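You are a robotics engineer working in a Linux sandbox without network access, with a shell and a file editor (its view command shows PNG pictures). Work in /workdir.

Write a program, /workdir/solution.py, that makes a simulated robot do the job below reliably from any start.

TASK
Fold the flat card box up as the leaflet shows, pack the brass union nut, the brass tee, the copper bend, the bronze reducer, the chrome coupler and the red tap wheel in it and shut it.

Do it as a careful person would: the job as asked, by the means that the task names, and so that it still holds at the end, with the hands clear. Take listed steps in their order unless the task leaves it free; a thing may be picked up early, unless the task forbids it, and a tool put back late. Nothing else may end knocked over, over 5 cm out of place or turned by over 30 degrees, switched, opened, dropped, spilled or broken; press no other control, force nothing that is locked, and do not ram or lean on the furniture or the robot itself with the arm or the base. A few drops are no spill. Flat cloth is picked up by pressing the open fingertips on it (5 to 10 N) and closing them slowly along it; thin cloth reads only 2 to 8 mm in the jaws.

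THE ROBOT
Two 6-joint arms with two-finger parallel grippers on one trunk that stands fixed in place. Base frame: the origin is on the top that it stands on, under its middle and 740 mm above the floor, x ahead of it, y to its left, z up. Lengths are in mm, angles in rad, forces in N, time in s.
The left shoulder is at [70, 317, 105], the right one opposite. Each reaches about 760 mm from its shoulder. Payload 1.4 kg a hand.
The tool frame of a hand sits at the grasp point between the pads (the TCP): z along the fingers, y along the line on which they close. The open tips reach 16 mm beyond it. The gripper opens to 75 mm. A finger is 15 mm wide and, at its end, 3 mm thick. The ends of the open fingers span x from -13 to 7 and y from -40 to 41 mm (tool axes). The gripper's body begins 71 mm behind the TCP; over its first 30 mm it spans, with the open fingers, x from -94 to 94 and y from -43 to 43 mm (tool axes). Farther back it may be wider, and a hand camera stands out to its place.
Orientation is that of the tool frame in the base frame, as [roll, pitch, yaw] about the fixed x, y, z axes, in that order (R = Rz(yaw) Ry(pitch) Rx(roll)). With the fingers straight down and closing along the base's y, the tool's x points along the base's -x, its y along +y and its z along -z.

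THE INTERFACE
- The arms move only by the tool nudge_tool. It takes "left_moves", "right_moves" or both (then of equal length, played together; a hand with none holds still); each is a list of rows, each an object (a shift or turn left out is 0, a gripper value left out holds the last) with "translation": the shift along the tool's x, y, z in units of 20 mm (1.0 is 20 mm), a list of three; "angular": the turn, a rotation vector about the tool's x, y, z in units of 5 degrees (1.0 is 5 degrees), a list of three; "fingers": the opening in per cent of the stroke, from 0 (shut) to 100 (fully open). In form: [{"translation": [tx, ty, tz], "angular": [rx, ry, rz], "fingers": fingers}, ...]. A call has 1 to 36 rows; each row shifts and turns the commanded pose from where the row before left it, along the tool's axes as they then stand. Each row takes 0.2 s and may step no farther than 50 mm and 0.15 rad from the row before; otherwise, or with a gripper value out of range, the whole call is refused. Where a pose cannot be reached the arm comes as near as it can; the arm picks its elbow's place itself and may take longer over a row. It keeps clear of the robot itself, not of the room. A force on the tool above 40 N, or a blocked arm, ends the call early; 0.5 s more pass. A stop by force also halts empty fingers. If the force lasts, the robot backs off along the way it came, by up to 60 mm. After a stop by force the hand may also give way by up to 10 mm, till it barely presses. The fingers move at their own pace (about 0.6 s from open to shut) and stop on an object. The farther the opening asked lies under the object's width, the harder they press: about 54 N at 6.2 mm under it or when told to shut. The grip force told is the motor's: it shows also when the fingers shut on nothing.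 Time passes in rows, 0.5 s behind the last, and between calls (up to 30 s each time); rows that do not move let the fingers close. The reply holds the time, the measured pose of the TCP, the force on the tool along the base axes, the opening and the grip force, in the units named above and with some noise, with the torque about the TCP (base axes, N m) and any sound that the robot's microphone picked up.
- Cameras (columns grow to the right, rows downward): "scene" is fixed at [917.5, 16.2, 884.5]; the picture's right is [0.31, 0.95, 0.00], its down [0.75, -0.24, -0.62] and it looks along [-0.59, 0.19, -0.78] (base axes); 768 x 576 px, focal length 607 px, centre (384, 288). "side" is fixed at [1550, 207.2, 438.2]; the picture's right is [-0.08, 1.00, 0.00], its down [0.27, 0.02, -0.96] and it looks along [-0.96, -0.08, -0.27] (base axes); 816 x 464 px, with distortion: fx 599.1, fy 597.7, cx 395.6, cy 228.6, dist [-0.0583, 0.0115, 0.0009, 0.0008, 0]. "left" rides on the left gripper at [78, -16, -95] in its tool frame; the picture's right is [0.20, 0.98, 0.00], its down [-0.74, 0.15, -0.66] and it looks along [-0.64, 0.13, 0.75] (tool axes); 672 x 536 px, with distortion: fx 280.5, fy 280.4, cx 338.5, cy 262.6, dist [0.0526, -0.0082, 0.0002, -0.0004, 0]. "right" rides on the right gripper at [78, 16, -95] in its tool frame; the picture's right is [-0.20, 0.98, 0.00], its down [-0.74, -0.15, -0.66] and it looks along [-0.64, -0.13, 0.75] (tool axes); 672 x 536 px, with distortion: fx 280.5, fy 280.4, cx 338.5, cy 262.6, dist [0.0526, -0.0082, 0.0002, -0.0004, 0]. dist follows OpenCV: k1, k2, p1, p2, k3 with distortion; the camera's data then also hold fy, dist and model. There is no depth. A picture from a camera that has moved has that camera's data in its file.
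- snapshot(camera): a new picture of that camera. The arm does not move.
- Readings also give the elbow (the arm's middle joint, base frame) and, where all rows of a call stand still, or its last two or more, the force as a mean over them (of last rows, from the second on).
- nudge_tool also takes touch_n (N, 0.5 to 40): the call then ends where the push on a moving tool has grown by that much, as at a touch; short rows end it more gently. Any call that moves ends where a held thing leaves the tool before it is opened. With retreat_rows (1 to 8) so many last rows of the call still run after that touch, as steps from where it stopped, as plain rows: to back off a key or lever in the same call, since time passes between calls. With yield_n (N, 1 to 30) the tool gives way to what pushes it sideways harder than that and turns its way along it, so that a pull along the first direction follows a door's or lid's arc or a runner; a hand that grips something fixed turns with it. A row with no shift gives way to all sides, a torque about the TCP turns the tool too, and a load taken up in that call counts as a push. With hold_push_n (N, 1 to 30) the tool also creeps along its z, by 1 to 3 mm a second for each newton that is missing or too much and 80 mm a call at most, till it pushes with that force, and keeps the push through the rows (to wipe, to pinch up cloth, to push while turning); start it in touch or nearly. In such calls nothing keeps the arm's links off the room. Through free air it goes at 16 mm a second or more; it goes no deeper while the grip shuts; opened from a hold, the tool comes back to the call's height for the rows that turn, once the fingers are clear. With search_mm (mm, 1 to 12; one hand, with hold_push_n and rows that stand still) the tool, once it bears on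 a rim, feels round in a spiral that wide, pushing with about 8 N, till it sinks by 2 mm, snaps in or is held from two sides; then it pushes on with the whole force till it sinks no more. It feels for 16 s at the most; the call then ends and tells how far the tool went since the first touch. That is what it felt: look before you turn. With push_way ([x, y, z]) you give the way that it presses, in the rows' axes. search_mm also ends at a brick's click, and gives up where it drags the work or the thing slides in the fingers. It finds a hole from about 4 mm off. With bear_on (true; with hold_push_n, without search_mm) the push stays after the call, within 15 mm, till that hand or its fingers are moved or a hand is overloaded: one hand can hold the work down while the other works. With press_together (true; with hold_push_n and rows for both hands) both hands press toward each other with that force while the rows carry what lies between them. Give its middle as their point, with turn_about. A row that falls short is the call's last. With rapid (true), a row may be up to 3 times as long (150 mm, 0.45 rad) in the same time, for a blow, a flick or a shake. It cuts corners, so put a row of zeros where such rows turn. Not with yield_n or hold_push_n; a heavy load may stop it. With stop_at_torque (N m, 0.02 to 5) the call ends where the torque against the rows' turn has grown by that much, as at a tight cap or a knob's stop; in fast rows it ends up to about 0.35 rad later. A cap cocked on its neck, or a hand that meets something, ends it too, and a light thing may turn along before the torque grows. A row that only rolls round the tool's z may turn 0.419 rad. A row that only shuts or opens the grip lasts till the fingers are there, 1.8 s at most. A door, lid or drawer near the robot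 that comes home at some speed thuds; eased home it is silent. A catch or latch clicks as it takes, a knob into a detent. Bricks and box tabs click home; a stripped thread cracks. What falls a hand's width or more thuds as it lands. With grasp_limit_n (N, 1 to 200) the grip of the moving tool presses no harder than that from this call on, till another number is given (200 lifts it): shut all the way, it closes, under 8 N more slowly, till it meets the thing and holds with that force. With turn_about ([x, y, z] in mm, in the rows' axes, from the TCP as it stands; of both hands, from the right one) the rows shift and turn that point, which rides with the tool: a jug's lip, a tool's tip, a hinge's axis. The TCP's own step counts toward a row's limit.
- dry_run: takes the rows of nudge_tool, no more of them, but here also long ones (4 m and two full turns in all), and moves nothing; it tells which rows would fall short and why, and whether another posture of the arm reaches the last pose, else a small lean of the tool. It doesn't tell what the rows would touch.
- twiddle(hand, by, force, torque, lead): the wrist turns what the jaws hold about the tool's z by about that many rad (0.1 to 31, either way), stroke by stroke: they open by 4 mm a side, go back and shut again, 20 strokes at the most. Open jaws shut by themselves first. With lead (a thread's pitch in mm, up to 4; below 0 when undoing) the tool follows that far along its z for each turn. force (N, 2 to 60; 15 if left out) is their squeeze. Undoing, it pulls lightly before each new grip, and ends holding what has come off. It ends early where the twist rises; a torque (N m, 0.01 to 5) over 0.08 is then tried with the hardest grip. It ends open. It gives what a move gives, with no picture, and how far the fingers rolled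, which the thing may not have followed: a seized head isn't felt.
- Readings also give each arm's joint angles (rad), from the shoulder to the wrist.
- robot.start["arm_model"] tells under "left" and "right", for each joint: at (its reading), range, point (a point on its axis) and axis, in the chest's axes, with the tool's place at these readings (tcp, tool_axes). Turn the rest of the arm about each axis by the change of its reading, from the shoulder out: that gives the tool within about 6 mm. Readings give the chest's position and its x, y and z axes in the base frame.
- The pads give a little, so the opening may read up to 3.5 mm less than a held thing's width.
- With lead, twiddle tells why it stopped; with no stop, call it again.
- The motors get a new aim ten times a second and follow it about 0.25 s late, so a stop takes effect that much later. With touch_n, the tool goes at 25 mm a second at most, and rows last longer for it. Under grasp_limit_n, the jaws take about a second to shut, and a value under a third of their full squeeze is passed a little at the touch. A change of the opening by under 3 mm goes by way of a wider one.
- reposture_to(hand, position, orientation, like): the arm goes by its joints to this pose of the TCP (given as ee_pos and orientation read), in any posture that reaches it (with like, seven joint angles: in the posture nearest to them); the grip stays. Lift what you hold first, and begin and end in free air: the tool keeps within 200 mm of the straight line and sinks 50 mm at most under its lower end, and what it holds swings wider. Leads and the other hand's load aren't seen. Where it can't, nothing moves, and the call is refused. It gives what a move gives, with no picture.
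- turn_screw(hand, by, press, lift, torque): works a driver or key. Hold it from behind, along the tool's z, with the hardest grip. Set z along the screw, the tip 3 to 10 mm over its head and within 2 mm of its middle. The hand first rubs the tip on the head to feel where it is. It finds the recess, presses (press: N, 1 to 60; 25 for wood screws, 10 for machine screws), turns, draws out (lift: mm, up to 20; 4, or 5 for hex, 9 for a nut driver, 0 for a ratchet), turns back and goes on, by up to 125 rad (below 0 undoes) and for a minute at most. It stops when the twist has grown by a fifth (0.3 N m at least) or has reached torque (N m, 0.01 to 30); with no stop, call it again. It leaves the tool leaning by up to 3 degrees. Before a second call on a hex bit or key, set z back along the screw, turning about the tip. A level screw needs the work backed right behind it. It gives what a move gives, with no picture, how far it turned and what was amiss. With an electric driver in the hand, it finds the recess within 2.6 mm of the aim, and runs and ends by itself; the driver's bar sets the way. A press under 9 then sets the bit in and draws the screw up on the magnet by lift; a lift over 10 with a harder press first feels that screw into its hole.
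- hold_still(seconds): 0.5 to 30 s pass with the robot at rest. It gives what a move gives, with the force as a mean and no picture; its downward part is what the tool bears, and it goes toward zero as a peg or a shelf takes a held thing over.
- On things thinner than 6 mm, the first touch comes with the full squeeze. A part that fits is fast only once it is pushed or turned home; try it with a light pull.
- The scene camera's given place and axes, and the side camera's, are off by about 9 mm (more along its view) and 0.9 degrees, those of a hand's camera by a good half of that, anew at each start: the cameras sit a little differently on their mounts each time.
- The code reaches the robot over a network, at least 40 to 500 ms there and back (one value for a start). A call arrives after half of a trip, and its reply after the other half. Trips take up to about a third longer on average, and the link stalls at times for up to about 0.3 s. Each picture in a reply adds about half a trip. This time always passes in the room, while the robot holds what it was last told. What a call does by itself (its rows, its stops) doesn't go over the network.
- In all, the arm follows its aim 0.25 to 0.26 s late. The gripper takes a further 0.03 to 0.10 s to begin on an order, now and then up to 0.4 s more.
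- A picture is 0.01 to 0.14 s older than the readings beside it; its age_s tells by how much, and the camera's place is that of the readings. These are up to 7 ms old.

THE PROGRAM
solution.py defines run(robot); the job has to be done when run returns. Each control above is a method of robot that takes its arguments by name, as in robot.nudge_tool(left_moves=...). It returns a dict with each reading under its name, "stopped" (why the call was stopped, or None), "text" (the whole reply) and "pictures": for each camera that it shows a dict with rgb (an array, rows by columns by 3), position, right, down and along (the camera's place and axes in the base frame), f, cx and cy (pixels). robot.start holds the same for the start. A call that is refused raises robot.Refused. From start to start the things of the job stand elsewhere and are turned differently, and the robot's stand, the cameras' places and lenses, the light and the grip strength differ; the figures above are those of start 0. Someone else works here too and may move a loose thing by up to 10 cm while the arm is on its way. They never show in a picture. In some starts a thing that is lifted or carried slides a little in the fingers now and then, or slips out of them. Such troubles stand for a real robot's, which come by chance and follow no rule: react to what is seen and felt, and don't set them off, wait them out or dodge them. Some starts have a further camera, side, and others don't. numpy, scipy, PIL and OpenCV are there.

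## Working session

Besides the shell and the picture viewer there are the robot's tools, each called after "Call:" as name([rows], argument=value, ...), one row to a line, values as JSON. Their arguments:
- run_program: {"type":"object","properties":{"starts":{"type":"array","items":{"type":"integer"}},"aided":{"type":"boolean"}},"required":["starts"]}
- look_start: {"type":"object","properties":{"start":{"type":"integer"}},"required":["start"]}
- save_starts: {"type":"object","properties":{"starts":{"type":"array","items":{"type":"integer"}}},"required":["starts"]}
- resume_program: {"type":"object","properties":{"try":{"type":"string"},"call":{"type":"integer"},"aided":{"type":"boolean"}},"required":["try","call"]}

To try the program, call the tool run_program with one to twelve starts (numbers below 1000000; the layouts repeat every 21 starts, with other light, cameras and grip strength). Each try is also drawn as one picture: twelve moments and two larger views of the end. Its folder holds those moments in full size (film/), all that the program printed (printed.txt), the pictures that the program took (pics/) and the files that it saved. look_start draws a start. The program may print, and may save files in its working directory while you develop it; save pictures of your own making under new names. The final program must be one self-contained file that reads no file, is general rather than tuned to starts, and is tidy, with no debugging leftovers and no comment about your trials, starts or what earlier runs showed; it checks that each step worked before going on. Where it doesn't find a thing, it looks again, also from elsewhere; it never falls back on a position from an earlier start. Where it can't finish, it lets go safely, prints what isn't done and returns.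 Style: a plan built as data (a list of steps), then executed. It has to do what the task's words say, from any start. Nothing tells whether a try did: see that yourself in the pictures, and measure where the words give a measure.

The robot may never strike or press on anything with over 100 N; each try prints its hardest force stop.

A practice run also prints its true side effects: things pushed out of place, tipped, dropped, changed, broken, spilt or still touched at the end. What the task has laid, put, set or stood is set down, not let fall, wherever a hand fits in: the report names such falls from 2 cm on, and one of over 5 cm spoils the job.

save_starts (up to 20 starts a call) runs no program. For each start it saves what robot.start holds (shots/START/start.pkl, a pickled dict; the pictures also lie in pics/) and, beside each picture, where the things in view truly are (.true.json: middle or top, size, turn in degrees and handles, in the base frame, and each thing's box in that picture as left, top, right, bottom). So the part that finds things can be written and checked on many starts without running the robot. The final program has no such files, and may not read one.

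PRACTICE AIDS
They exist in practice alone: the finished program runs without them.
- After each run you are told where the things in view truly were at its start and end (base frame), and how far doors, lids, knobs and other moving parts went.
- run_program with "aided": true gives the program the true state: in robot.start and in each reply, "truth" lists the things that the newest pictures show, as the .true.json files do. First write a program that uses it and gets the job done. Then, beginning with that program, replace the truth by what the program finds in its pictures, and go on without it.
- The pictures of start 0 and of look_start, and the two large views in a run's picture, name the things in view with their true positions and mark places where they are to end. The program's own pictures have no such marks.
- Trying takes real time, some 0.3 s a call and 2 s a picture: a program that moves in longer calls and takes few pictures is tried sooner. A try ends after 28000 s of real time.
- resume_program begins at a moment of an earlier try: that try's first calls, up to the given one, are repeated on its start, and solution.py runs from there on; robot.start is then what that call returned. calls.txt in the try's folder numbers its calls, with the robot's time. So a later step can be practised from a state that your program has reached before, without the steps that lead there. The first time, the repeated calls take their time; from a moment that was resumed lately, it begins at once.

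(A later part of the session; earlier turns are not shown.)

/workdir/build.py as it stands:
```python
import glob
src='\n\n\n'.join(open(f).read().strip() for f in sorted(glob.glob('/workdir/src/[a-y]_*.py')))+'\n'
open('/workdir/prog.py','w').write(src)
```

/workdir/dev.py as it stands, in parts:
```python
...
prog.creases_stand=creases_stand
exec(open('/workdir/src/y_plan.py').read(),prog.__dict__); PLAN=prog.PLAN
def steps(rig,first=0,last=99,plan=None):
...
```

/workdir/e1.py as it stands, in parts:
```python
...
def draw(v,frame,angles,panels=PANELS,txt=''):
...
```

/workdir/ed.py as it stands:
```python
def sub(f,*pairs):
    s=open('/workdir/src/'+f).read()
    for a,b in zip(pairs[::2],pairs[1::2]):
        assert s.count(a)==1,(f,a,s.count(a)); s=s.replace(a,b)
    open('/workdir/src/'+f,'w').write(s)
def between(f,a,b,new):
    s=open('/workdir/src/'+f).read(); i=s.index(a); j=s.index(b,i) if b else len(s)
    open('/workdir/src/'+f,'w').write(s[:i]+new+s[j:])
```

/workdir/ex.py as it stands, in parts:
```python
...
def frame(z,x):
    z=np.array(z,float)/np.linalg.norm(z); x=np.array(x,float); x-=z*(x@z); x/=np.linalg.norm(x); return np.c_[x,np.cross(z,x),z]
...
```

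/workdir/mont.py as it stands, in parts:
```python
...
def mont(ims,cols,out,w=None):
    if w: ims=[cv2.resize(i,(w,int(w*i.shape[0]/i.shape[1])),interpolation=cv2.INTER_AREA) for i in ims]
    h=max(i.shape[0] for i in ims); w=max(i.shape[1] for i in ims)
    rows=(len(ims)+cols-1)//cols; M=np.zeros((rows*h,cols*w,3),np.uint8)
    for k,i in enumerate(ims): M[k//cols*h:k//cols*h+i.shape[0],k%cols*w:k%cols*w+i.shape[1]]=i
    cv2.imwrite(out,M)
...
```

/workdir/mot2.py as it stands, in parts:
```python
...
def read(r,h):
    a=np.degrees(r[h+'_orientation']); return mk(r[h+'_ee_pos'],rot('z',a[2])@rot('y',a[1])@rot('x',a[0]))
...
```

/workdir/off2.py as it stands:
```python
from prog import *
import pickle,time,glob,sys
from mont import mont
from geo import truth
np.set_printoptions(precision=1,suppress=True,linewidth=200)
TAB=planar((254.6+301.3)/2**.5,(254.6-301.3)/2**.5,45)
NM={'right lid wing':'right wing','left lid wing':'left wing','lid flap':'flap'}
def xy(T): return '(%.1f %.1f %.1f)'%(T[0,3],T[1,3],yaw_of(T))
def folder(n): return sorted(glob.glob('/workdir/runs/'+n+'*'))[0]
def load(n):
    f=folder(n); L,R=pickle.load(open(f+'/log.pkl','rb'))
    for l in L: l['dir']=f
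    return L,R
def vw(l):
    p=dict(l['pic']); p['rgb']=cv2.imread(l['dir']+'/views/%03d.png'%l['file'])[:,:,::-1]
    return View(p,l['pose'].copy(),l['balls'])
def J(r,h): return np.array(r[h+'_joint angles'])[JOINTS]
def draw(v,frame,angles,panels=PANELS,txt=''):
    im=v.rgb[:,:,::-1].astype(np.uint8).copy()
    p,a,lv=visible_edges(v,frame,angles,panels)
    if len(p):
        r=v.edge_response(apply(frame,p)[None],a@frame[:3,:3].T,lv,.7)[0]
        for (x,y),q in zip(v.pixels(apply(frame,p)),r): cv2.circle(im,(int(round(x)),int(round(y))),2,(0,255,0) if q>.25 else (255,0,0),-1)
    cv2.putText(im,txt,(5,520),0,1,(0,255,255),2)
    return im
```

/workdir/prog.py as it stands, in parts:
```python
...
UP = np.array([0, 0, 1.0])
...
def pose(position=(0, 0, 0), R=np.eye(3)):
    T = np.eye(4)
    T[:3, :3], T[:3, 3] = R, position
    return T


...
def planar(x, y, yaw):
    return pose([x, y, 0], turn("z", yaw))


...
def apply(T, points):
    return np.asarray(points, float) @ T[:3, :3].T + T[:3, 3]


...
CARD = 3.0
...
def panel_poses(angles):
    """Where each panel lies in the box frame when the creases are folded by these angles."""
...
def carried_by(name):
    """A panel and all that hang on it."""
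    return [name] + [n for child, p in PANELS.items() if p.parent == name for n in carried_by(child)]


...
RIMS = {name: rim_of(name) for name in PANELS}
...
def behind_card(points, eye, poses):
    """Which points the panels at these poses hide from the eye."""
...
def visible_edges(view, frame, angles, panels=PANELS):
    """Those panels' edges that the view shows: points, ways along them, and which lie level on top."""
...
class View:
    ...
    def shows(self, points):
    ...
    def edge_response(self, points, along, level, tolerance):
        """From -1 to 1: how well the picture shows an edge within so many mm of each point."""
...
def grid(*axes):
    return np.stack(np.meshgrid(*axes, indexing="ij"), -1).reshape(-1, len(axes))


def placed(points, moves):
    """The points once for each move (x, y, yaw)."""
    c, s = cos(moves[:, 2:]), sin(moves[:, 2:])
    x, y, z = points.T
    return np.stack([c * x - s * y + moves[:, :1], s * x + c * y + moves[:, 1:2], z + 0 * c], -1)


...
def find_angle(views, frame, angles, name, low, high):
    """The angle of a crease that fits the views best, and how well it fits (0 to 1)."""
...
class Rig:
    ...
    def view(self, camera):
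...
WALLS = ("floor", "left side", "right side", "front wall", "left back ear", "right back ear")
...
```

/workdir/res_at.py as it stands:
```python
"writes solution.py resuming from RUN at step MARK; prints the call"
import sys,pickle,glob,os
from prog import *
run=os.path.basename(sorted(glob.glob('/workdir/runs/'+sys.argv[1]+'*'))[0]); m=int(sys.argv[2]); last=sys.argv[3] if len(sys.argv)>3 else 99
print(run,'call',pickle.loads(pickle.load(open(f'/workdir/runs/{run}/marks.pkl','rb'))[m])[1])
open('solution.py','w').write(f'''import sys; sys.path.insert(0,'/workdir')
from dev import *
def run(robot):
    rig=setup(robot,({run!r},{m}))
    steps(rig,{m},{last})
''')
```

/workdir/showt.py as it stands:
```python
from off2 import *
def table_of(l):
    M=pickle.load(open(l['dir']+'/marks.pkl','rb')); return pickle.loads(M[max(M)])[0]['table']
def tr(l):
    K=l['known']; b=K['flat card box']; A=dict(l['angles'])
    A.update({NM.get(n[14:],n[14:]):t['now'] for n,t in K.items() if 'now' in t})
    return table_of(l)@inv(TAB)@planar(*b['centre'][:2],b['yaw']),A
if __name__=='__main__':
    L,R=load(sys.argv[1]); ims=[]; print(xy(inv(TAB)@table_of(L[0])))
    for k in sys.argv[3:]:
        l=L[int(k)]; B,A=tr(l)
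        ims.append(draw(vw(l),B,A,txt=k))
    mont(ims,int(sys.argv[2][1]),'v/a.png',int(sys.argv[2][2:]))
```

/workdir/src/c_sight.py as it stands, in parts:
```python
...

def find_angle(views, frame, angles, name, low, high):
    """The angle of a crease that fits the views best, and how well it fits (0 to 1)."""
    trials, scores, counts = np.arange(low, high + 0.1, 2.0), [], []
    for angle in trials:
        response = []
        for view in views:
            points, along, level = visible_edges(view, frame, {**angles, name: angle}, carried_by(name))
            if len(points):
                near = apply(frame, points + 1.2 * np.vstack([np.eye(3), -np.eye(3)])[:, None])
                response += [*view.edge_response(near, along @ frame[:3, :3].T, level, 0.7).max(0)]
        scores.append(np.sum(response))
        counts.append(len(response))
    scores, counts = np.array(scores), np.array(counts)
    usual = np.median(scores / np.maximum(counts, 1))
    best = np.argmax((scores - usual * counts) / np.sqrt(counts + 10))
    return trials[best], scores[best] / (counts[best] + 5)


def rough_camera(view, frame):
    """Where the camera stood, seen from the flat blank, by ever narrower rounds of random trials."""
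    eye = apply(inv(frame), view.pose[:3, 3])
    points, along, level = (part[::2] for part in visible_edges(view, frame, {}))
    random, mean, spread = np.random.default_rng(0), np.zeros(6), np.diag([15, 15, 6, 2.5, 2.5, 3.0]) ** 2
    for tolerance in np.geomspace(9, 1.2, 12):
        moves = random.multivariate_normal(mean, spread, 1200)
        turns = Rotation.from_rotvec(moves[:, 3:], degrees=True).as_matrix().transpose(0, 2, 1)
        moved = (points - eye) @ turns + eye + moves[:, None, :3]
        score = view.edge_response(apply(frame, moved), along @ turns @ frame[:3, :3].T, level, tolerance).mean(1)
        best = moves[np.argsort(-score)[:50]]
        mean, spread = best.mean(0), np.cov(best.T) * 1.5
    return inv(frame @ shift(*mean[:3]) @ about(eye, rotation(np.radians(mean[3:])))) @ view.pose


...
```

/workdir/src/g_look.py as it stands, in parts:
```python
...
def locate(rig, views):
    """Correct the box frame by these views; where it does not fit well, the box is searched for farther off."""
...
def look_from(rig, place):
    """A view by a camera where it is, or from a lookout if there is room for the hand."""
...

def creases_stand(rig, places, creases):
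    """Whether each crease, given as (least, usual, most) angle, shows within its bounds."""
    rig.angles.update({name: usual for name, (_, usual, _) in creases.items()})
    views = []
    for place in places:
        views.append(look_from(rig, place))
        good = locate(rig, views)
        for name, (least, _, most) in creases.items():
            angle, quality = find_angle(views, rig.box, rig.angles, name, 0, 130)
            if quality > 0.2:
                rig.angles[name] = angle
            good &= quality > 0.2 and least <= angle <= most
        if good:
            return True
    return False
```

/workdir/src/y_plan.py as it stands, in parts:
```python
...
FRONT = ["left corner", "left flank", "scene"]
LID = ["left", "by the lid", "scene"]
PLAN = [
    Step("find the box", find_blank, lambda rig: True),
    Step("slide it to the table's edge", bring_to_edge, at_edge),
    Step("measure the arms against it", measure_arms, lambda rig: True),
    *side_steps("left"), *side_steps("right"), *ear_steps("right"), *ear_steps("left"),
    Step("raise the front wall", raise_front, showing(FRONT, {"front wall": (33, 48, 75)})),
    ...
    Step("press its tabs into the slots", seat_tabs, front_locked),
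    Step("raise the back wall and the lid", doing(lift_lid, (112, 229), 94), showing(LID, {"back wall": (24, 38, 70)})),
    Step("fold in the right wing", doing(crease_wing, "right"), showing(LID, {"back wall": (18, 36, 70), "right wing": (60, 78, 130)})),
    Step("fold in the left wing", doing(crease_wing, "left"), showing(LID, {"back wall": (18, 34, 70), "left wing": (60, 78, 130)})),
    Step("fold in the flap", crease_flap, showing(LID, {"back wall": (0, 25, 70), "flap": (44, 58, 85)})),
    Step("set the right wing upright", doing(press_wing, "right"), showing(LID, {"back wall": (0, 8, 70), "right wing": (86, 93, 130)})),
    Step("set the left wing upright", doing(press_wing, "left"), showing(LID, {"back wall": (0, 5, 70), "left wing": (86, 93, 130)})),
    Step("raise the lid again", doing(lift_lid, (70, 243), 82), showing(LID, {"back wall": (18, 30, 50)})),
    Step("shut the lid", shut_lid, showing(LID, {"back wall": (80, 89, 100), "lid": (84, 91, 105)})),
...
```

```bash
cd /workdir && cat > t8.py <<'E'
from showt import *
S=[('049',15),('049',18),('049',21),('051',7),('051',8),('051',11),('051',14),('051',15),('051',16),('051',17),('064',5)]
def true_state(l):
    "fit bw, lid from listed centres"
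    T=l['truth']; B,A=tr(l); b=l['known']['flat card box']; F=planar(*b['centre'][:2],b['yaw'])
    obs={NM.get(n[14:],n[14:]):t for n,t in T.items() if n.startswith('flat card box ') and NM.get(n[14:],n[14:]) in('right wing','left wing','flap','lid')}
    def cen(n,A):
        o=np.array(PANELS[n].outline); c=(o.min(0)+o.max(0))/2
        return apply(F@panel_poses(A)[n],[*c,1.5])
    def res(x): 
        return np.r_[np.ravel([cen(n,{**A,'back wall':x[0],'lid':x[1]})-np.array(t['centre']) for n,t in obs.items()]),x[1]*.8]
    r=least_squares(res,[30,0]); A['back wall'],A['lid']=r.x
    return B,A,r.fun
if __name__=='__main__':
    ims=[]
    for run,k in S:
        l=load(run)[0][k]; B,A,f=true_state(l); print(run,k,xy(inv(l['box'])@B),'%.1f %.1f'%(A['back wall'],A['lid']),f)
        ims.append(draw(vw(l),B,A,txt=f'{run} {k}'))
    mont(ims,4,'v/a.png',500)
E
python3 t8.py
```

```text
049 15 (-10.4 -8.2 -1.1) 37.7 -0.0 [ 2.2 -1.  -1.7 -0. ]
049 18 (-0.8 -3.7 0.4) 26.7 -0.6 [ 1.1 -2.2 -1.7 -0.5]
049 21 (-3.4 -11.6 -1.1) 24.7 -0.6 [-0.8 -2.7 -1.8 -0.5]
051 7 (-0.2 -9.9 -1.1) 40.1 1.3 [ 2.8 -2.7 -0.2 -2.5 -0.2 -0.4  1. ]
051 8 (-1.1 -2.3 0.1) 29.6 2.1 [ 1.6 -3.1  2.8 -3.1  0.8 -1.2  1.6]
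051 11 (-0.5 -0.9 -0.9) 30.7 1.7 [ 0.8 -3.   2.2  0.9  2.7 -0.8  1.4]
051 14 (3.8 -1.3 0.3) 15.4 1.8 [-1.3  2.3 -1.7  3.  -2.1  2.9  1.4]
051 15 (3.8 -3.0 -0.5) 7.8 0.4 [ 2.8 -2.5  1.2  0.8  1.2 -1.4  0.3]
051 16 (-0.4 -2.7 -0.5) 7.2 0.8 [ 2.5 -0.6  1.7  0.7  2.3 -1.1  0.7]
051 17 (0.7 -13.3 -0.6) 25.8 1.7 [-1.8  1.8 -1.   2.5 -2.2  2.1  1.3]
064 5 (-0.4 -2.1 -1.2) 40.1 -0.2 [ 2.1 -0.9 -2.4 -1.2 -0.5  0.7 -0.2]
```

View /workdir/v/a.png

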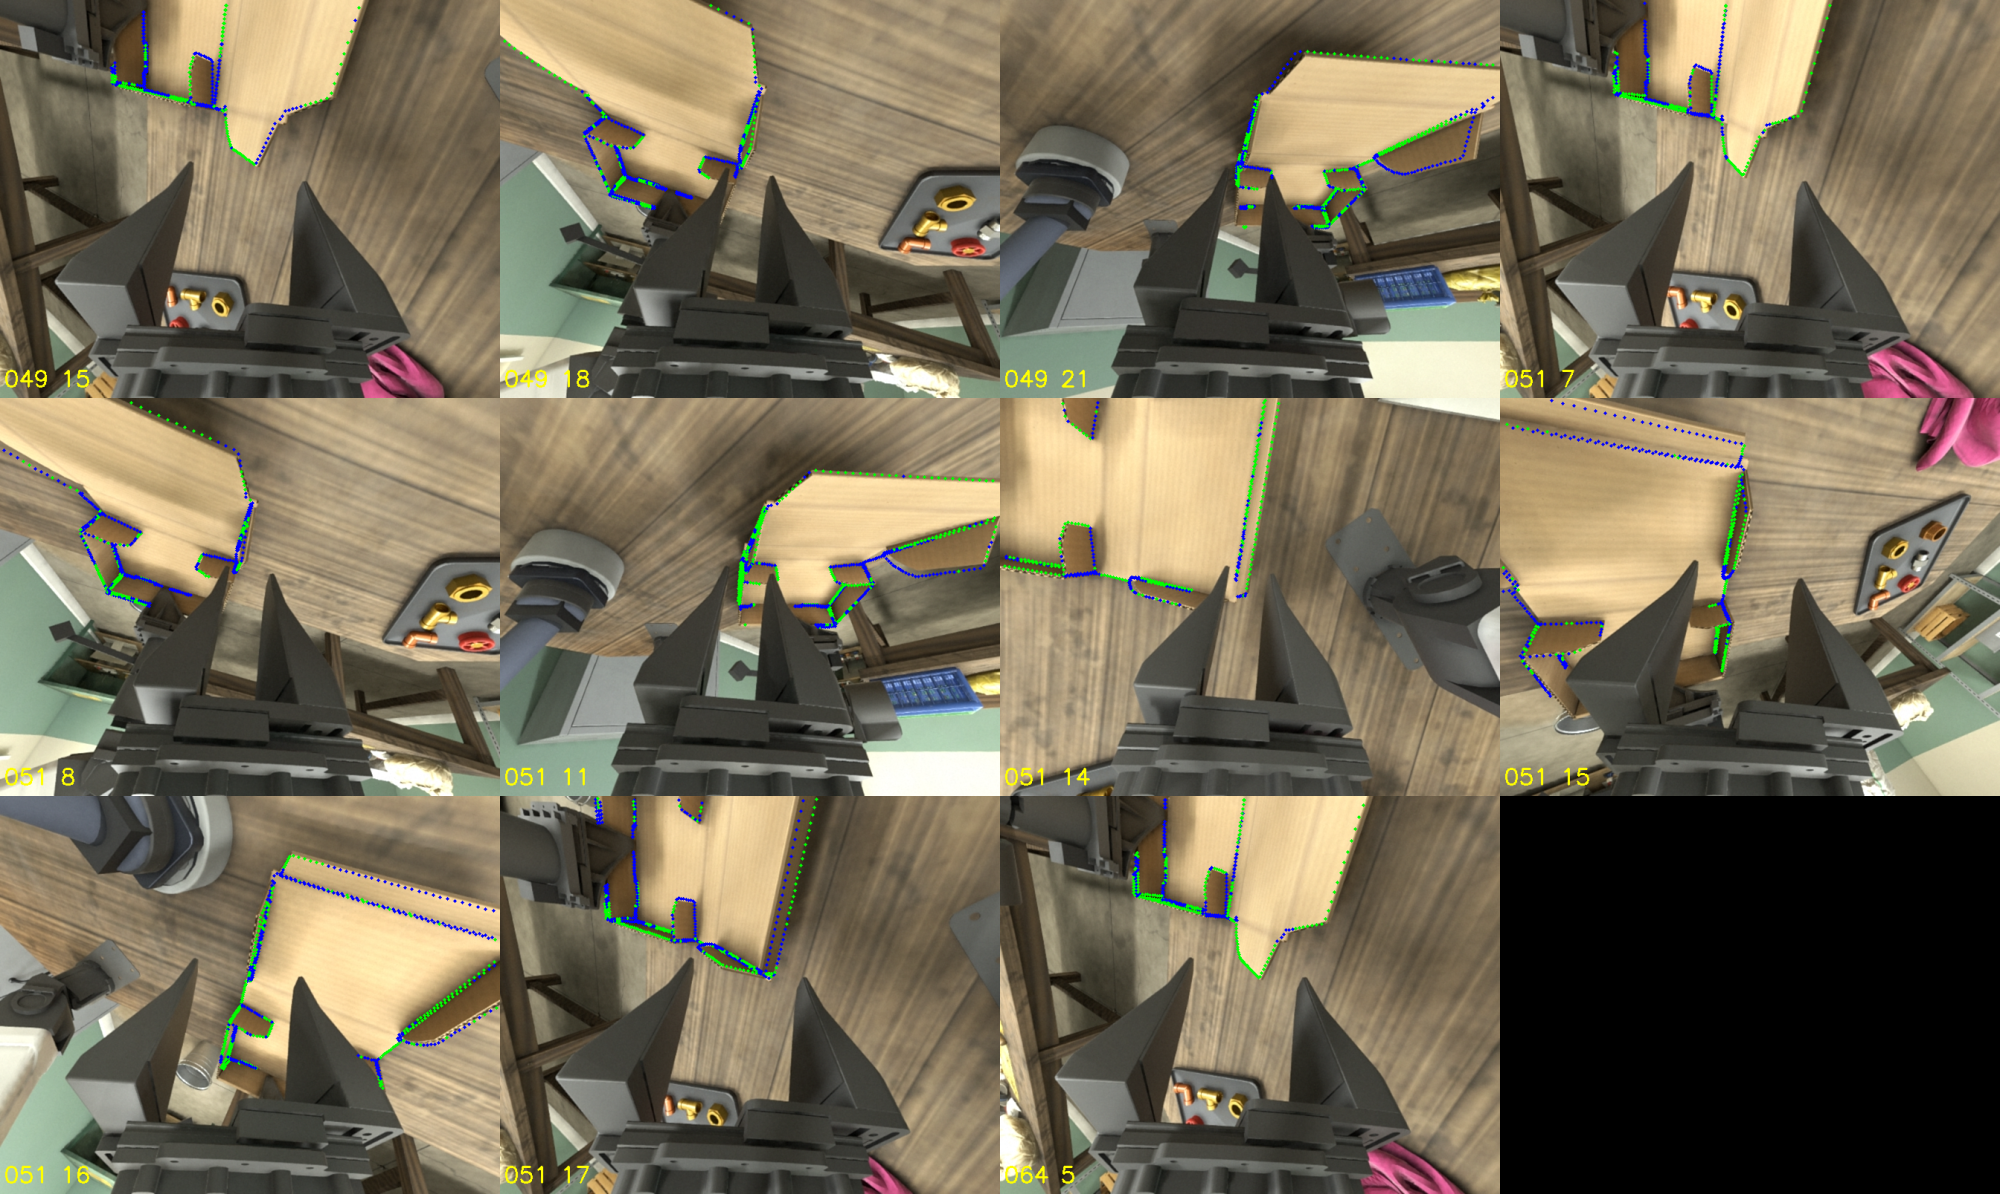

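```bash
cd /workdir && cat > t9.py <<'E'
from t8 import *
import prog
def edges2(view, frame, angles, panels, lv):
    poses, eye = panel_poses(angles), apply(inv(frame), view.pose[:3, 3])
    found = []
    for name in panels:
        points, along, crease = RIMS[name]
        T = poses[name]; above=apply(inv(T), eye)[2] - CARD / 2
        face = apply(T, points + UP * math.copysign(CARD / 2, above))
        keep = np.array([not c or c in panels and abs(angles.get(c, 0)) > 35 for c in crease])
        keep &= ~behind_card(face, eye, {n: P for n, P in poses.items() if n != name})
        found.append((face[keep], along[keep] @ T[:3, :3].T, (crease[keep] == "") & (T[2, 2] > lv)&(above>0)))
    points, along, level = (np.concatenate(part) for part in zip(*found))
    keep = view.shows(apply(frame, points))
    return points[keep], along[keep], level[keep]
def fa(views,frame,angles,name,low,high,lv=.6,tol=1.2,allp=False,pen=0.0):
    moves=grid([-3,-1.5,0,1.5,3],[-3,-1.5,0,1.5,3],[-1.6,-1.1,-.55,0,.55,1.1,1.6]); out=[]
    for angle in np.arange(low,high+.1,2.):
        sc=np.zeros(len(moves)); n=0
        for v in views:
            p,a,l=edges2(v,frame,{**angles,name:angle},carried_by(name)+(list(WALLS) if allp else []),lv)
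            if len(p): sc+=v.edge_response(apply(frame,placed(p,moves)),a@frame[:3,:3].T,l,tol).sum(1); n+=len(p)
        out.append((angle,sc.max(),n,sc.argmax()))
    o=np.array(out); usual=np.median(o[:,1]/np.maximum(o[:,2],1))
    b=np.argmax((o[:,1]-usual*o[:,2])/np.sqrt(o[:,2]+10))
    return o[b,0],o[b,1]/(o[b,2]+5),moves[int(o[b,3])]
rng=np.random.default_rng(0)
for run,k in S:
    l=load(run)[0][k]; B,A,f=true_state(l); v=vw(l); A0={**A,'lid':0}; rows={}
    for t in range(4):
        F=B@planar(*rng.normal(0,[1.5,1.5,.8]))
        for nm,fn in dict(old=lambda:find_angle([v],F,A0,'back wall',0,70),j=lambda:fa([v],F,A0,'back wall',0,70,.95),jp=lambda:fa([v],F,A0,'back wall',0,70),jp2=lambda:fa([v],F,A0,'back wall',0,70,tol=2),all=lambda:fa([v],F,A0,'back wall',0,70,allp=True)).items():
            rows.setdefault(nm,[]).append(fn()[:2])
    print(run,k,'%.0f'%(A['back wall']+A['lid']*.7),' | '.join(n+' '+' '.join('%d'%a for a,q in r)+' q%.2f'%np.mean([q for a,q in r]) for n,r in rows.items()))
E
time python3 t9.py
```

```text
049 15 38 old 38 36 36 52 q0.36 | j 38 38 38 38 q0.45 | jp 38 38 38 38 q0.44 | jp2 38 38 38 38 q0.47 | all 38 38 38 38 q0.34
049 18 26 old 26 26 26 26 q0.42 | j 26 28 28 46 q0.36 | jp 28 28 28 46 q0.35 | jp2 28 28 28 46 q0.36 | all 56 26 28 26 q0.24
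049 21 24 old 24 26 26 26 q0.46 | j 26 26 26 26 q0.46 | jp 26 26 26 26 q0.45 | jp2 26 26 26 26 q0.50 | all 26 26 26 26 q0.37
051 7 41 old 52 40 42 54 q0.35 | j 42 42 42 42 q0.39 | jp 42 42 42 42 q0.32 | jp2 42 42 42 42 q0.36 | all 42 42 42 42 q0.25
051 8 31 old 32 62 62 26 q0.33 | j 46 46 46 50 q0.32 | jp 46 46 46 50 q0.32 | jp2 46 46 46 50 q0.35 | all 36 62 64 52 q0.26
051 11 32 old 32 32 30 32 q0.39 | j 32 30 32 30 q0.29 | jp 32 32 32 32 q0.27 | jp2 32 32 34 32 q0.33 | all 32 32 32 32 q0.29
051 14 17 old 16 16 20 16 q0.36 | j 16 14 18 14 q0.36 | jp 16 14 18 14 q0.36 | jp2 16 14 10 14 q0.35 | all 16 16 16 16 q0.29
051 15 8 old 48 0 8 6 q0.28 | j 6 6 6 6 q0.30 | jp 6 6 6 6 q0.30 | jp2 6 6 6 6 q0.30 | all 4 6 6 6 q0.27
051 16 8 old 6 8 6 6 q0.37 | j 6 6 6 6 q0.32 | jp 6 6 6 6 q0.32 | jp2 6 6 6 6 q0.32 | all 6 6 6 6 q0.27
051 17 27 old 28 28 28 28 q0.38 | j 20 20 20 30 q0.29 | jp 20 20 20 20 q0.28 | jp2 28 28 28 22 q0.31 | all 22 28 28 28 q0.24
064 5 40 old 40 40 40 52 q0.43 | j 40 40 40 40 q0.44 | jp 40 40 40 40 q0.43 | jp2 40 40 40 40 q0.45 | all 40 40 40 40 q0.29
real	1m1.997s
user	1m1.584s
sys	0m0.560s
```

```bash
cd /workdir && cat > t9.py <<'E'
from t8 import *
import prog
exec(open('t9_e.py').read()) if 0 else None
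def edges2(view, frame, angles, panels, lv):
    poses, eye = panel_poses(angles), apply(inv(frame), view.pose[:3, 3])
    found = []
    for name in panels:
        points, along, crease = RIMS[name]
        T = poses[name]; above=apply(inv(T), eye)[2] - CARD / 2
        face = apply(T, points + UP * math.copysign(CARD / 2, above))
        keep = np.array([not c or c in panels and abs(angles.get(c, 0)) > 35 for c in crease])
        keep &= ~behind_card(face, eye, {n: P for n, P in poses.items() if n != name})
        found.append((face[keep], along[keep] @ T[:3, :3].T, (crease[keep] == "") & (T[2, 2] > lv)&(above>0)))
    points, along, level = (np.concatenate(part) for part in zip(*found))
    keep = view.shows(apply(frame, points))
    return points[keep], along[keep], level[keep]
def prof(v,frame,angles,name,kind):
    moves=grid([-2,0,2],[-2,0,2],[-1.6,-.8,0,.8,1.6]); out=[]
    for angle in np.arange(0,70.1,2.):
        p,a,l=edges2(v,frame,{**angles,name:angle},carried_by(name),.6 if kind!='old' else .95)
        if not len(p): out.append((angle,0,0)); continue
        A=a@frame[:3,:3].T
        if kind=='old': s=v.edge_response(apply(frame,p+1.2*np.vstack([np.eye(3),-np.eye(3)])[:,None]),A,l,.7).max(0).sum()
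        if kind=='wide': s=v.edge_response(apply(frame,p+2.5*np.vstack([np.eye(3),-np.eye(3),np.zeros(3)])[:,None]),A,l,1.5).max(0).sum()
        if kind=='joint': s=v.edge_response(apply(frame,placed(p,moves)),A,l,2).sum(1).max()
        out.append((angle,s,len(p)))
    o=np.array(out); usual=np.median(o[:,1]/np.maximum(o[:,2],1))
    return o[:,0],(o[:,1]-usual*o[:,2])/np.sqrt(o[:,2]+10)
import matplotlib; matplotlib.use('Agg'); import matplotlib.pyplot as plt
rng=np.random.default_rng(0); fig,ax=plt.subplots(3,4,figsize=(18,11))
for (run,k),x in zip(S,ax.ravel()):
    l=load(run)[0][k]; B,A,f=true_state(l); v=vw(l); A0={**A,'lid':0}
    for t in range(3):
        F=B@planar(*rng.normal(0,[1.5,1.5,.8]))
        for kind,c in zip(('old','wide','joint'),'rgb'): x.plot(*prof(v,F,A0,'back wall',kind),c,lw=.8)
    x.axvline(A['back wall']+.7*A['lid'],c='k'); x.set_title(f'{run} {k}')
plt.tight_layout(); plt.savefig('v/a.png',dpi=80)
E
time python3 t9.py
```

```text
Traceback (most recent call last):
  File "/workdir/t9.py", line 29, in <module>
    import matplotlib; matplotlib.use('Agg'); import matplotlib.pyplot as plt
    ^^^^^^^^^^^^^^^^^
ModuleNotFoundError: No module named 'matplotlib'

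real	0m0.315s
user	0m0.434s
sys	0m0.044s
```

View /workdir/v/a.png

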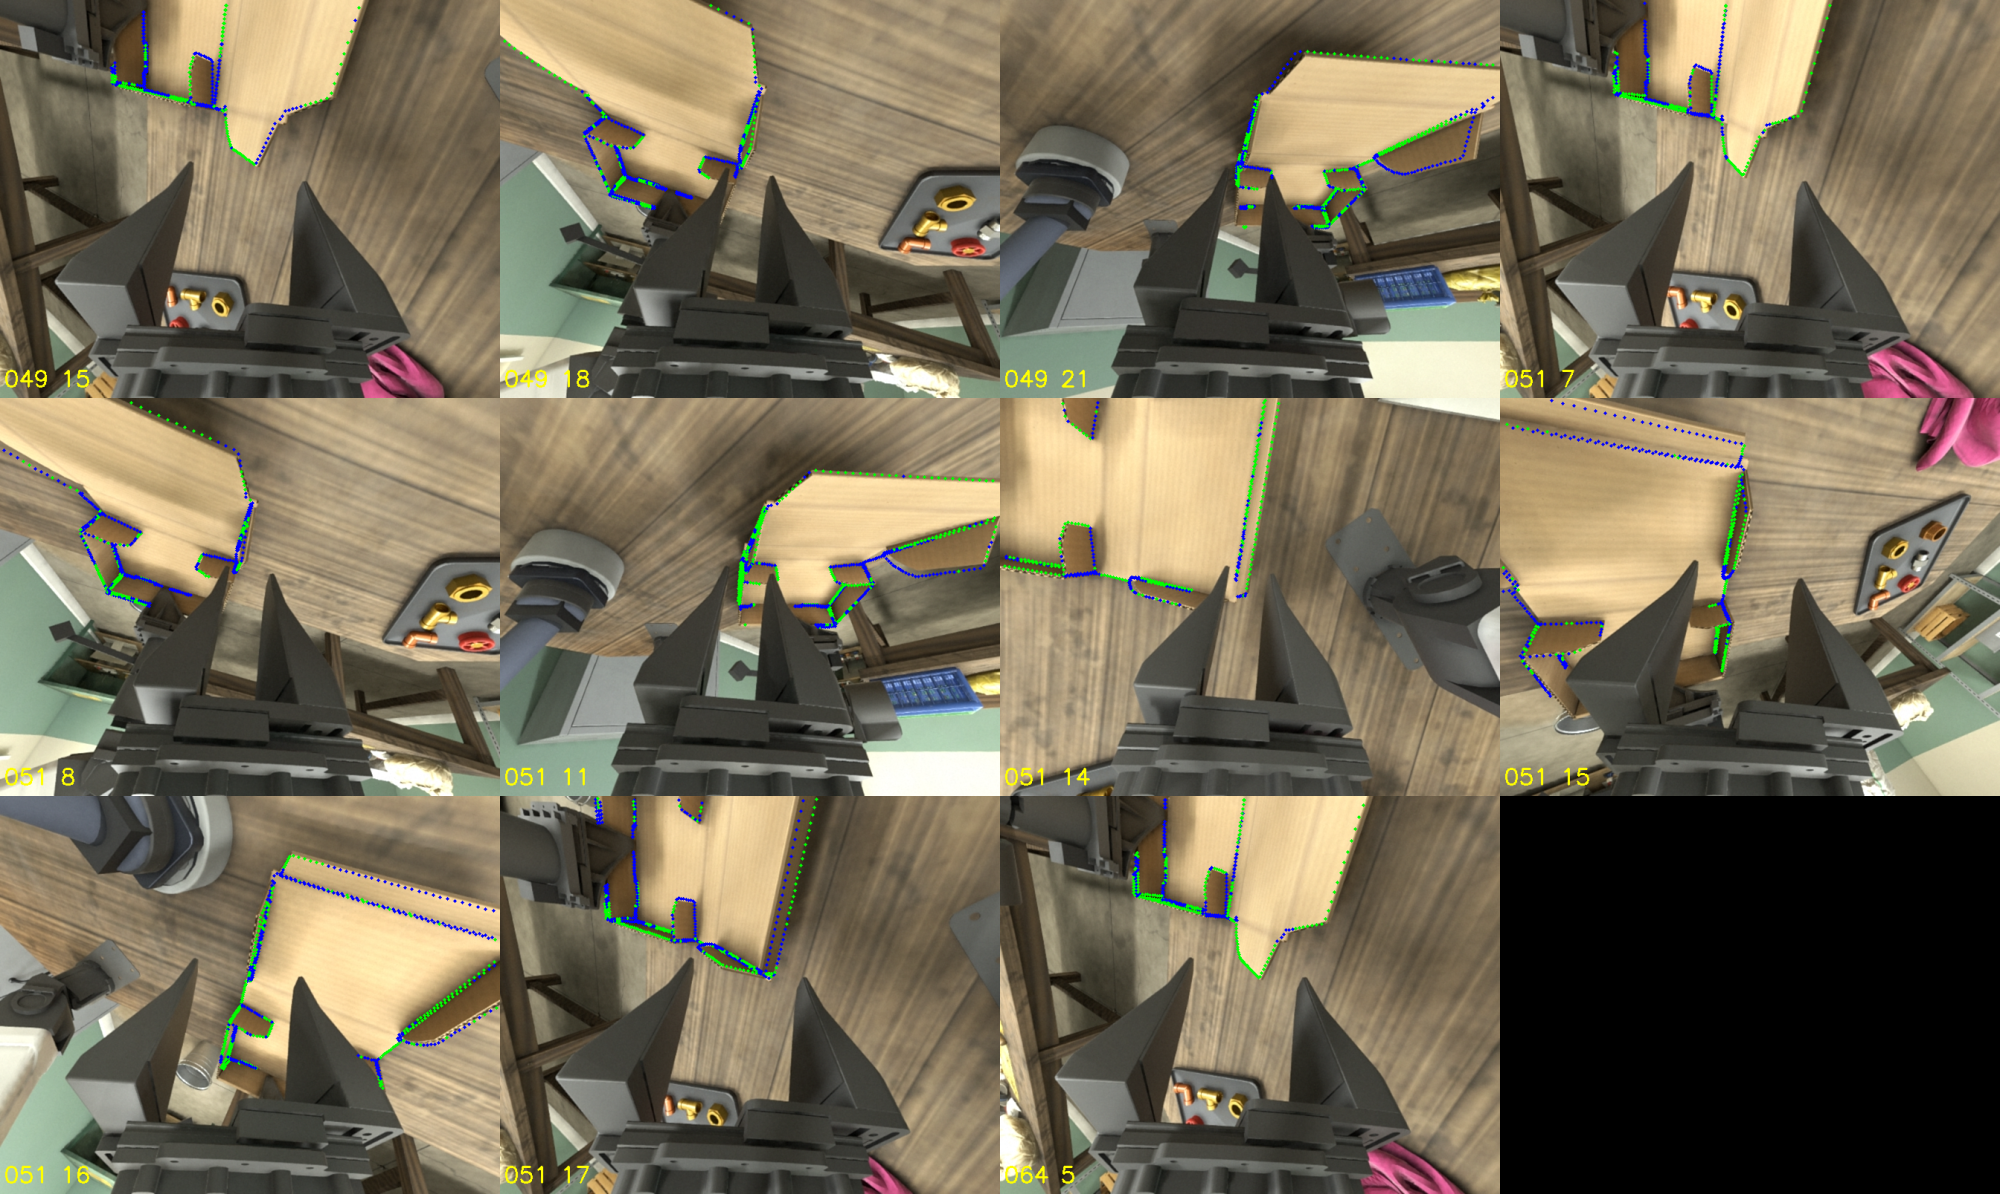

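```bash
cd /workdir && python3 - <<'E'
s=open('t9.py').read(); s=s[:s.index('import matplotlib')]
s+='''
rng=np.random.default_rng(0); U=[39,29,28,39,29,28,16,7,6,28,39]
for (run,k),u in zip(S,U):
    l=load(run)[0][k]; B,A,f=true_state(l); v=vw(l); A0={**A,'lid':0}; rows={}
    for t in range(5):
        F=B@planar(*rng.normal(0,[1.5,1.5,.8]))
        for kind in ('old','wide','joint'):
            a,z=prof(v,F,A0,'back wall',kind); zz=z-1.5*(1-np.exp(-((a-u)/14)**2))
            rows.setdefault(kind,[]).append((a[zz.argmax()],a[z.argmax()],z[zz.argmax()]))
    print(run,k,'%.0f'%(A['back wall']+A['lid']*.7),' | '.join(n+' '+' '.join('%d'%a+('(%d)'%b if a!=b else '') for a,b,q in r)+' z%.1f'%np.mean([q[2] for q in r]) for n,r in rows.items()))
'''
open('t9.py','w').write(s)
E
python3 t9.py
```

```text
049 15 38 old 38 36 36 36(52) 36 z2.4 | wide 38 36 38 36 36 z3.8 | joint 38 38 38 38 38 z3.7
049 18 26 old 26 26 26 26 24 z2.1 | wide 26 28 26 26 26 z1.9 | joint 26(46) 28 26 28 26(46) z1.9
049 21 24 old 26 26 26 26 26 z4.6 | wide 26 26 26 26(24) 26 z5.4 | joint 24 26 26 24 26 z5.5
051 7 41 old 42(54) 42 42(52) 42(52) 40 z1.7 | wide 42 42 40 42 40 z2.5 | joint 42 42 42 42 42 z2.9
051 8 31 old 44 32(62) 32 46 46 z1.5 | wide 46 32 32 46 46 z1.6 | joint 46 46 46 46 46 z2.7
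051 11 32 old 32 30 28 32 32 z3.7 | wide 32 32 32 32 32 z4.1 | joint 32 34 32 32 32 z3.3
051 14 17 old 18 18 16 18 16 z2.6 | wide 18(4) 16(18) 16 18 16 z2.5 | joint 18(4) 16 18 16 16 z3.0
051 15 8 old 4 6 4 6 6 z1.2 | wide 6 4 4 4(2) 6 z2.2 | joint 4 4 4 6 6 z3.0
051 16 8 old 6 6 6 6 6(8) z3.1 | wide 6 6 6 6 6 z3.2 | joint 6 6 6 6 6 z3.1
051 17 27 old 28 28(50) 28 28(20) 28 z1.9 | wide 28 28 28 26(20) 28 z2.5 | joint 22 22 28 22(20) 28 z2.2
064 5 40 old 40 38 38 40(54) 40(54) z2.1 | wide 40 40 40 40 40(54) z3.1 | joint 40 40 40 40 40 z4.0
```

```bash
cd /workdir && cat > /tmp/e.py <<'E'
from ed import *
between('c_sight.py','def find_angle','def rough_camera','''def find_angle(views, frame, angles, name, likely):
    """The angle of a crease that fits the views best, and how well it fits (0 to 1)."""
    trials, scores, counts = np.arange(0, 131, 2.0), [], []
    slack = 2.4 if name in carried_by("back wall") else 1.2
    for angle in trials:
        response = []
        for view in views:
            points, along, level = visible_edges(view, frame, {**angles, name: angle}, carried_by(name))
            if len(points):
                near = apply(frame, points + slack * np.vstack([np.eye(3), -np.eye(3), np.zeros(3)])[:, None])
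                response += [*view.edge_response(near, along @ frame[:3, :3].T, level, 0.6 * slack).max(0)]
        scores.append(np.sum(response))
        counts.append(len(response))
    scores, counts = np.array(scores), np.array(counts)
    usual = np.median(scores / np.maximum(counts, 1))
    best = np.argmax((scores - usual * counts) / np.sqrt(counts + 10) + 1.2 * np.exp(-((trials - likely) / 14) ** 2))
    return trials[best], scores[best] / (counts[best] + 5)


''')
between('g_look.py','def creases_stand',None,'''def creases_stand(rig, rounds, creases):
    """Whether each crease, given as (least, usual, most) angle, shows within its bounds.

    Each round adds the views from one or more places, till they show that it is so.
    """
    rig.angles.update({name: usual for name, (_, usual, _) in creases.items()})
    views = []
    for places in rounds:
        views += [look_from(rig, place) for place in places.split(", ")]
        good = locate(rig, views)
        for name, (least, usual, most) in creases.items():
            angle, quality = find_angle(views, rig.box, rig.angles, name, usual)
            if quality > 0.2:
                rig.angles[name] = angle
            good &= quality > 0.2 and least <= angle <= most
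        if good:
            return True
    return False
''')
sub('y_plan.py','LID = ["left", "by the lid", "scene"]','LID = ["left, scene", "by the lid", "right corner"]',
'(24, 38, 70)','(24, 39, 50)','"back wall": (18, 36, 70), "right wing"','"back wall": (16, 29, 42), "right wing"','"back wall": (18, 34, 70), "left wing"','"back wall": (16, 28, 42), "left wing"',
'"back wall": (0, 25, 70), "flap"','"back wall": (0, 16, 40), "flap"','(0, 8, 70)','(0, 7, 40)','(0, 5, 70)','(0, 6, 40)','(18, 30, 50)','(18, 28, 44)')
E
python3 /tmp/e.py && python3 build.py && python3 res_at.py 064 16 && python3 - <<'E'
s=open('/workdir/solution.py').read().replace("    steps(rig","    PLAN[15].check(rig)\n    steps(rig")
open('/workdir/solution.py','w').write(s)
E
cat solution.py
```

```text
064_start12 call 293
import sys; sys.path.insert(0,'/workdir')
from dev import *
def run(robot):
    rig=setup(robot,('064_start12',16))
    PLAN[15].check(rig)
    steps(rig,16,99)
```

Call:
resume_program(try="064_start12", call=293, aided=true)

```text
start 12: the program ran to its end; ended at 749 s after 91 calls; force stops 0; side effects: carton flap is still touched; picture: runs/065_start12/film.png
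truly, at the start (base frame, mm): flat card box middle [245.0, 79.0, 2.0], turned 12.0 degrees; brass union nut middle [471.0, 332.0, 12.0], turned -20.0 degrees; flat card box inside top [245.0, 81.0, 3.0], turned 12.0 degrees; brass tee middle [529.0, 310.0, 14.0], turned -20.0 degrees; copper bend middle [596.0, 287.0, 13.0], turned -20.0 degrees; bronze reducer middle [495.0, 398.0, 14.0], turned -20.0 degrees; chrome coupler middle [554.0, 377.0, 14.0], turned -20.0 degrees; red tap wheel middle [612.0, 356.0, 13.0], turned -20.0 degrees; pink t-shirt middle [312.0, 496.0, 31.0], its own corners (two of the hem, then the upper outer ends) [[379.0, 426.0, 2.0], [313.0, 468.0, 1.0], [385.0, 569.0, 1.0], [317.0, 393.0, 3.0]], the middle of its top edge [300.0, 590.0, 2.0], 18% lying open; flat card box inner wall middle [276.0, -61.0, 2.0], turned to 0.0 degrees (shut 90.0, open 0.0); flat card box wall top middle [271.0, -36.0, 2.0], turned to -0.0 degrees (shut 90.0, open 0.0); flat card box lid flap middle [190.0, 333.0, 2.0], turned to 0.0 degrees (shut 90.0, open 0.0); flat card box right front ear middle [382.0, 12.0, 2.0], turned to -0.0 degrees (shut 90.0, open 0.0); flat card box front wall middle [265.0, -11.0, 2.0], turned to -0.0 degrees (shut 90.0, open 0.0); flat card box left front ear middle [149.0, -39.0, 2.0], turned to -0.0 degrees (shut 90.0, open 0.0); flat card box right lid wing middle [313.0, 279.0, 2.0], turned to 0.0 degrees (shut 90.0, open 0.0)
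truly, at the end (base frame, mm): flat card box middle [276.0, -48.0, 2.0], turned -20.0 degrees; brass union nut middle [471.0, 332.0, 12.0], turned -20.0 degrees; flat card box inside top [277.0, -46.0, 3.0], turned -20.0 degrees; brass tee middle [529.0, 310.0, 14.0], turned -20.0 degrees; copper bend middle [596.0, 287.0, 13.0], turned -20.0 degrees; bronze reducer middle [495.0, 398.0, 14.0], turned -20.0 degrees; chrome coupler middle [554.0, 377.0, 14.0], turned -20.0 degrees; red tap wheel middle [612.0, 356.0, 13.0], turned -20.0 degrees; flat card box wall top middle [253.0, -110.0, 47.0], turned to 88.3 degrees (shut 90.0, open 0.0); flat card box inner wall middle [254.0, -106.0, 25.0], turned to 90.8 degrees (shut 90.0, open 0.0); flat card box front wall middle [252.0, -113.0, 24.0], turned to 89.3 degrees (shut 90.0, open 0.0); flat card box right lid wing middle [404.0, 37.0, 99.0], turned to 95.8 degrees (shut 90.0, open 0.0); flat card box right front ear middle [317.0, -134.0, 24.0], turned to 89.6 degrees (shut 90.0, open 0.0); flat card box lid flap middle [335.0, 109.0, 156.0], turned to 55.3 degrees (shut 90.0, open 0.0); flat card box lid middle [324.0, 80.0, 87.0], turned to 7.7 degrees (shut 90.0, open 0.0); flat card box right side middle [367.0, -82.0, 24.0], turned to 89.1 degrees (shut 90.0, open 0.0)
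truly, parts that move: flat card box inner wall turns from 90 (shut) to 0 (open) degrees: 0 at the start, 0 to 110.4 on the way, 90.8 at the end; flat card box wall top turns from 90 (shut) to 0 (open) degrees: -0 at the start, -0 to 97.6 on the way, 88.3 at the end; flat card box lid flap turns from 90 (shut) to 0 (open) degrees: 0 at the start, 0 to 92.3 on the way, 55.3 at the end; flat card box right front ear turns from 90 (shut) to 0 (open) degrees: -0 at the start, -0 to 91.9 on the way, 89.6 at the end; flat card box front wall turns from 90 (shut) to 0 (open) degrees: -0 at the start, -0 to 91.5 on the way, 89.3 at the end; flat card box left front ear turns from 90 (shut) to 0 (open) degrees: -0 at the start, -0 to 113.4 on the way, 89.6 at the end; flat card box right lid wing turns from 90 (shut) to 0 (open) degrees: 0 at the start, 0 to 169.5 on the way, 95.8 at the end; flat card box back wall turns from 90 (shut) to 0 (open) degrees: -0.1 at the start, -1.3 to 91.6 on the way, 91.4 at the end
 fold in the flap call 318 t 601 real 97
   view 8 l true (-58.0 52.4 -0.0) iw=
   view 9 r true (-58.0 52.4 -0.0) iw=
     find_box (-61.7 53.3 -0.5) q0.29 0.1s
     find_box (-55.7 54.6 0.6) q0.28 0.5s
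   view 10 l true (-58.0 52.4 -0.0) iw=
   view 11 s true (-58.0 52.4 -0.0) iw=
     find_box (-61.1 56.3 -1.5) q0.30 0.1s
     find_box (-60.9 55.7 -1.2) q0.30 0.6s
     find_angle back wall 16 q0.44 0.6s
     find_angle flap 58 q0.44 0.2s
  CHECK True bw 16/None f 58/51.9
STEP 19 set the right wing upright call 331 t 630 real 149
   view 12 l true (-58.0 52.4 -0.0) iw=
   view 13 s true (-58.0 52.4 -0.0) iw=
     find_box (-58.8 54.1 0.2) q0.28 0.1s
     find_box (-59.0 53.8 0.2) q0.28 0.6s
     find_angle back wall 6 q0.50 0.6s
     find_angle right wing 96 q0.48 0.2s
  CHECK True bw 6/None rw 96/96.0
STEP 20 set the left wing upright call 339 t 649 real 184
   view 14 l true (-58.0 52.4 -0.0) iw=
   view 15 s true (-58.0 52.4 -0.0) iw=
     find_box (-57.9 55.5 -0.4) q0.27 0.1s
     find_box (-58.3 53.8 0.5) q0.28 0.6s
     find_angle back wall 6 q0.50 0.5s
     find_angle left wing 94 q0.47 0.1s
  CHECK True bw 6/None lw 94/93.9
STEP 21 raise the lid again call 347 t 666 real 214
   view 16 l true (-58.7 51.7 -0.0) iw=
   view 17 s true (-58.7 51.7 -0.0) iw=
     find_box (-60.3 53.4 -0.3) q0.27 0.1s
     find_box (-60.2 53.5 -0.2) q0.27 0.7s
     find_angle back wall 28 q0.50 0.6s
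  CHECK True bw 28/None
STEP 22 shut the lid call 356 t 688 real 249
   view 18 l true (-70.8 111.8 -44.0) i
   view 19 r true (-70.8 111.8 -44.0) i
     find_box (-70.1 115.7 -44.0) q0.37 0.0s
   view 20 l true (-70.8 111.8 -44.0) w
   view 21 r true (-70.8 111.8 -44.0) w
     find_box (-71.8 118.7 -46.0) q0.23 0.1s
     find_box (-71.8 119.0 -45.9) q0.23 0.2s
   view 22 l true (-99.7 81.4 -45.0) ti
   view 23 s true (-99.7 81.4 -45.0) ti
     find_box (-68.7 116.2 -44.0) q0.01 0.1s
     find_box (-157.0 69.1 -28.1) q0.12 0.1s
     find_angle back wall 42 q0.16 0.5s
     find_angle lid 18 q0.17 0.4s
   view 24 l true (-85.6 71.5 -63.0) wt
     find_box (-68.7 116.2 -44.0) q0.01 0.1s
     find_box (-157.0 69.1 -28.1) q0.12 0.1s
     find_angle back wall 42 q0.16 0.7s
     find_angle lid 18 q0.16 0.6s
   view 25 l true (-93.4 72.2 -65.0) wt
     find_box (-69.1 115.8 -43.7) q0.03 0.1s
     find_box (-151.7 71.6 -30.2) q0.10 0.2s
     find_angle back wall 92 q0.13 1.0s
     find_angle lid 94 q0.12 0.8s
  CHECK False bw 89/91.4 lid 91/7.7
FAILED
END 23 call 384 t 748 real 335
```

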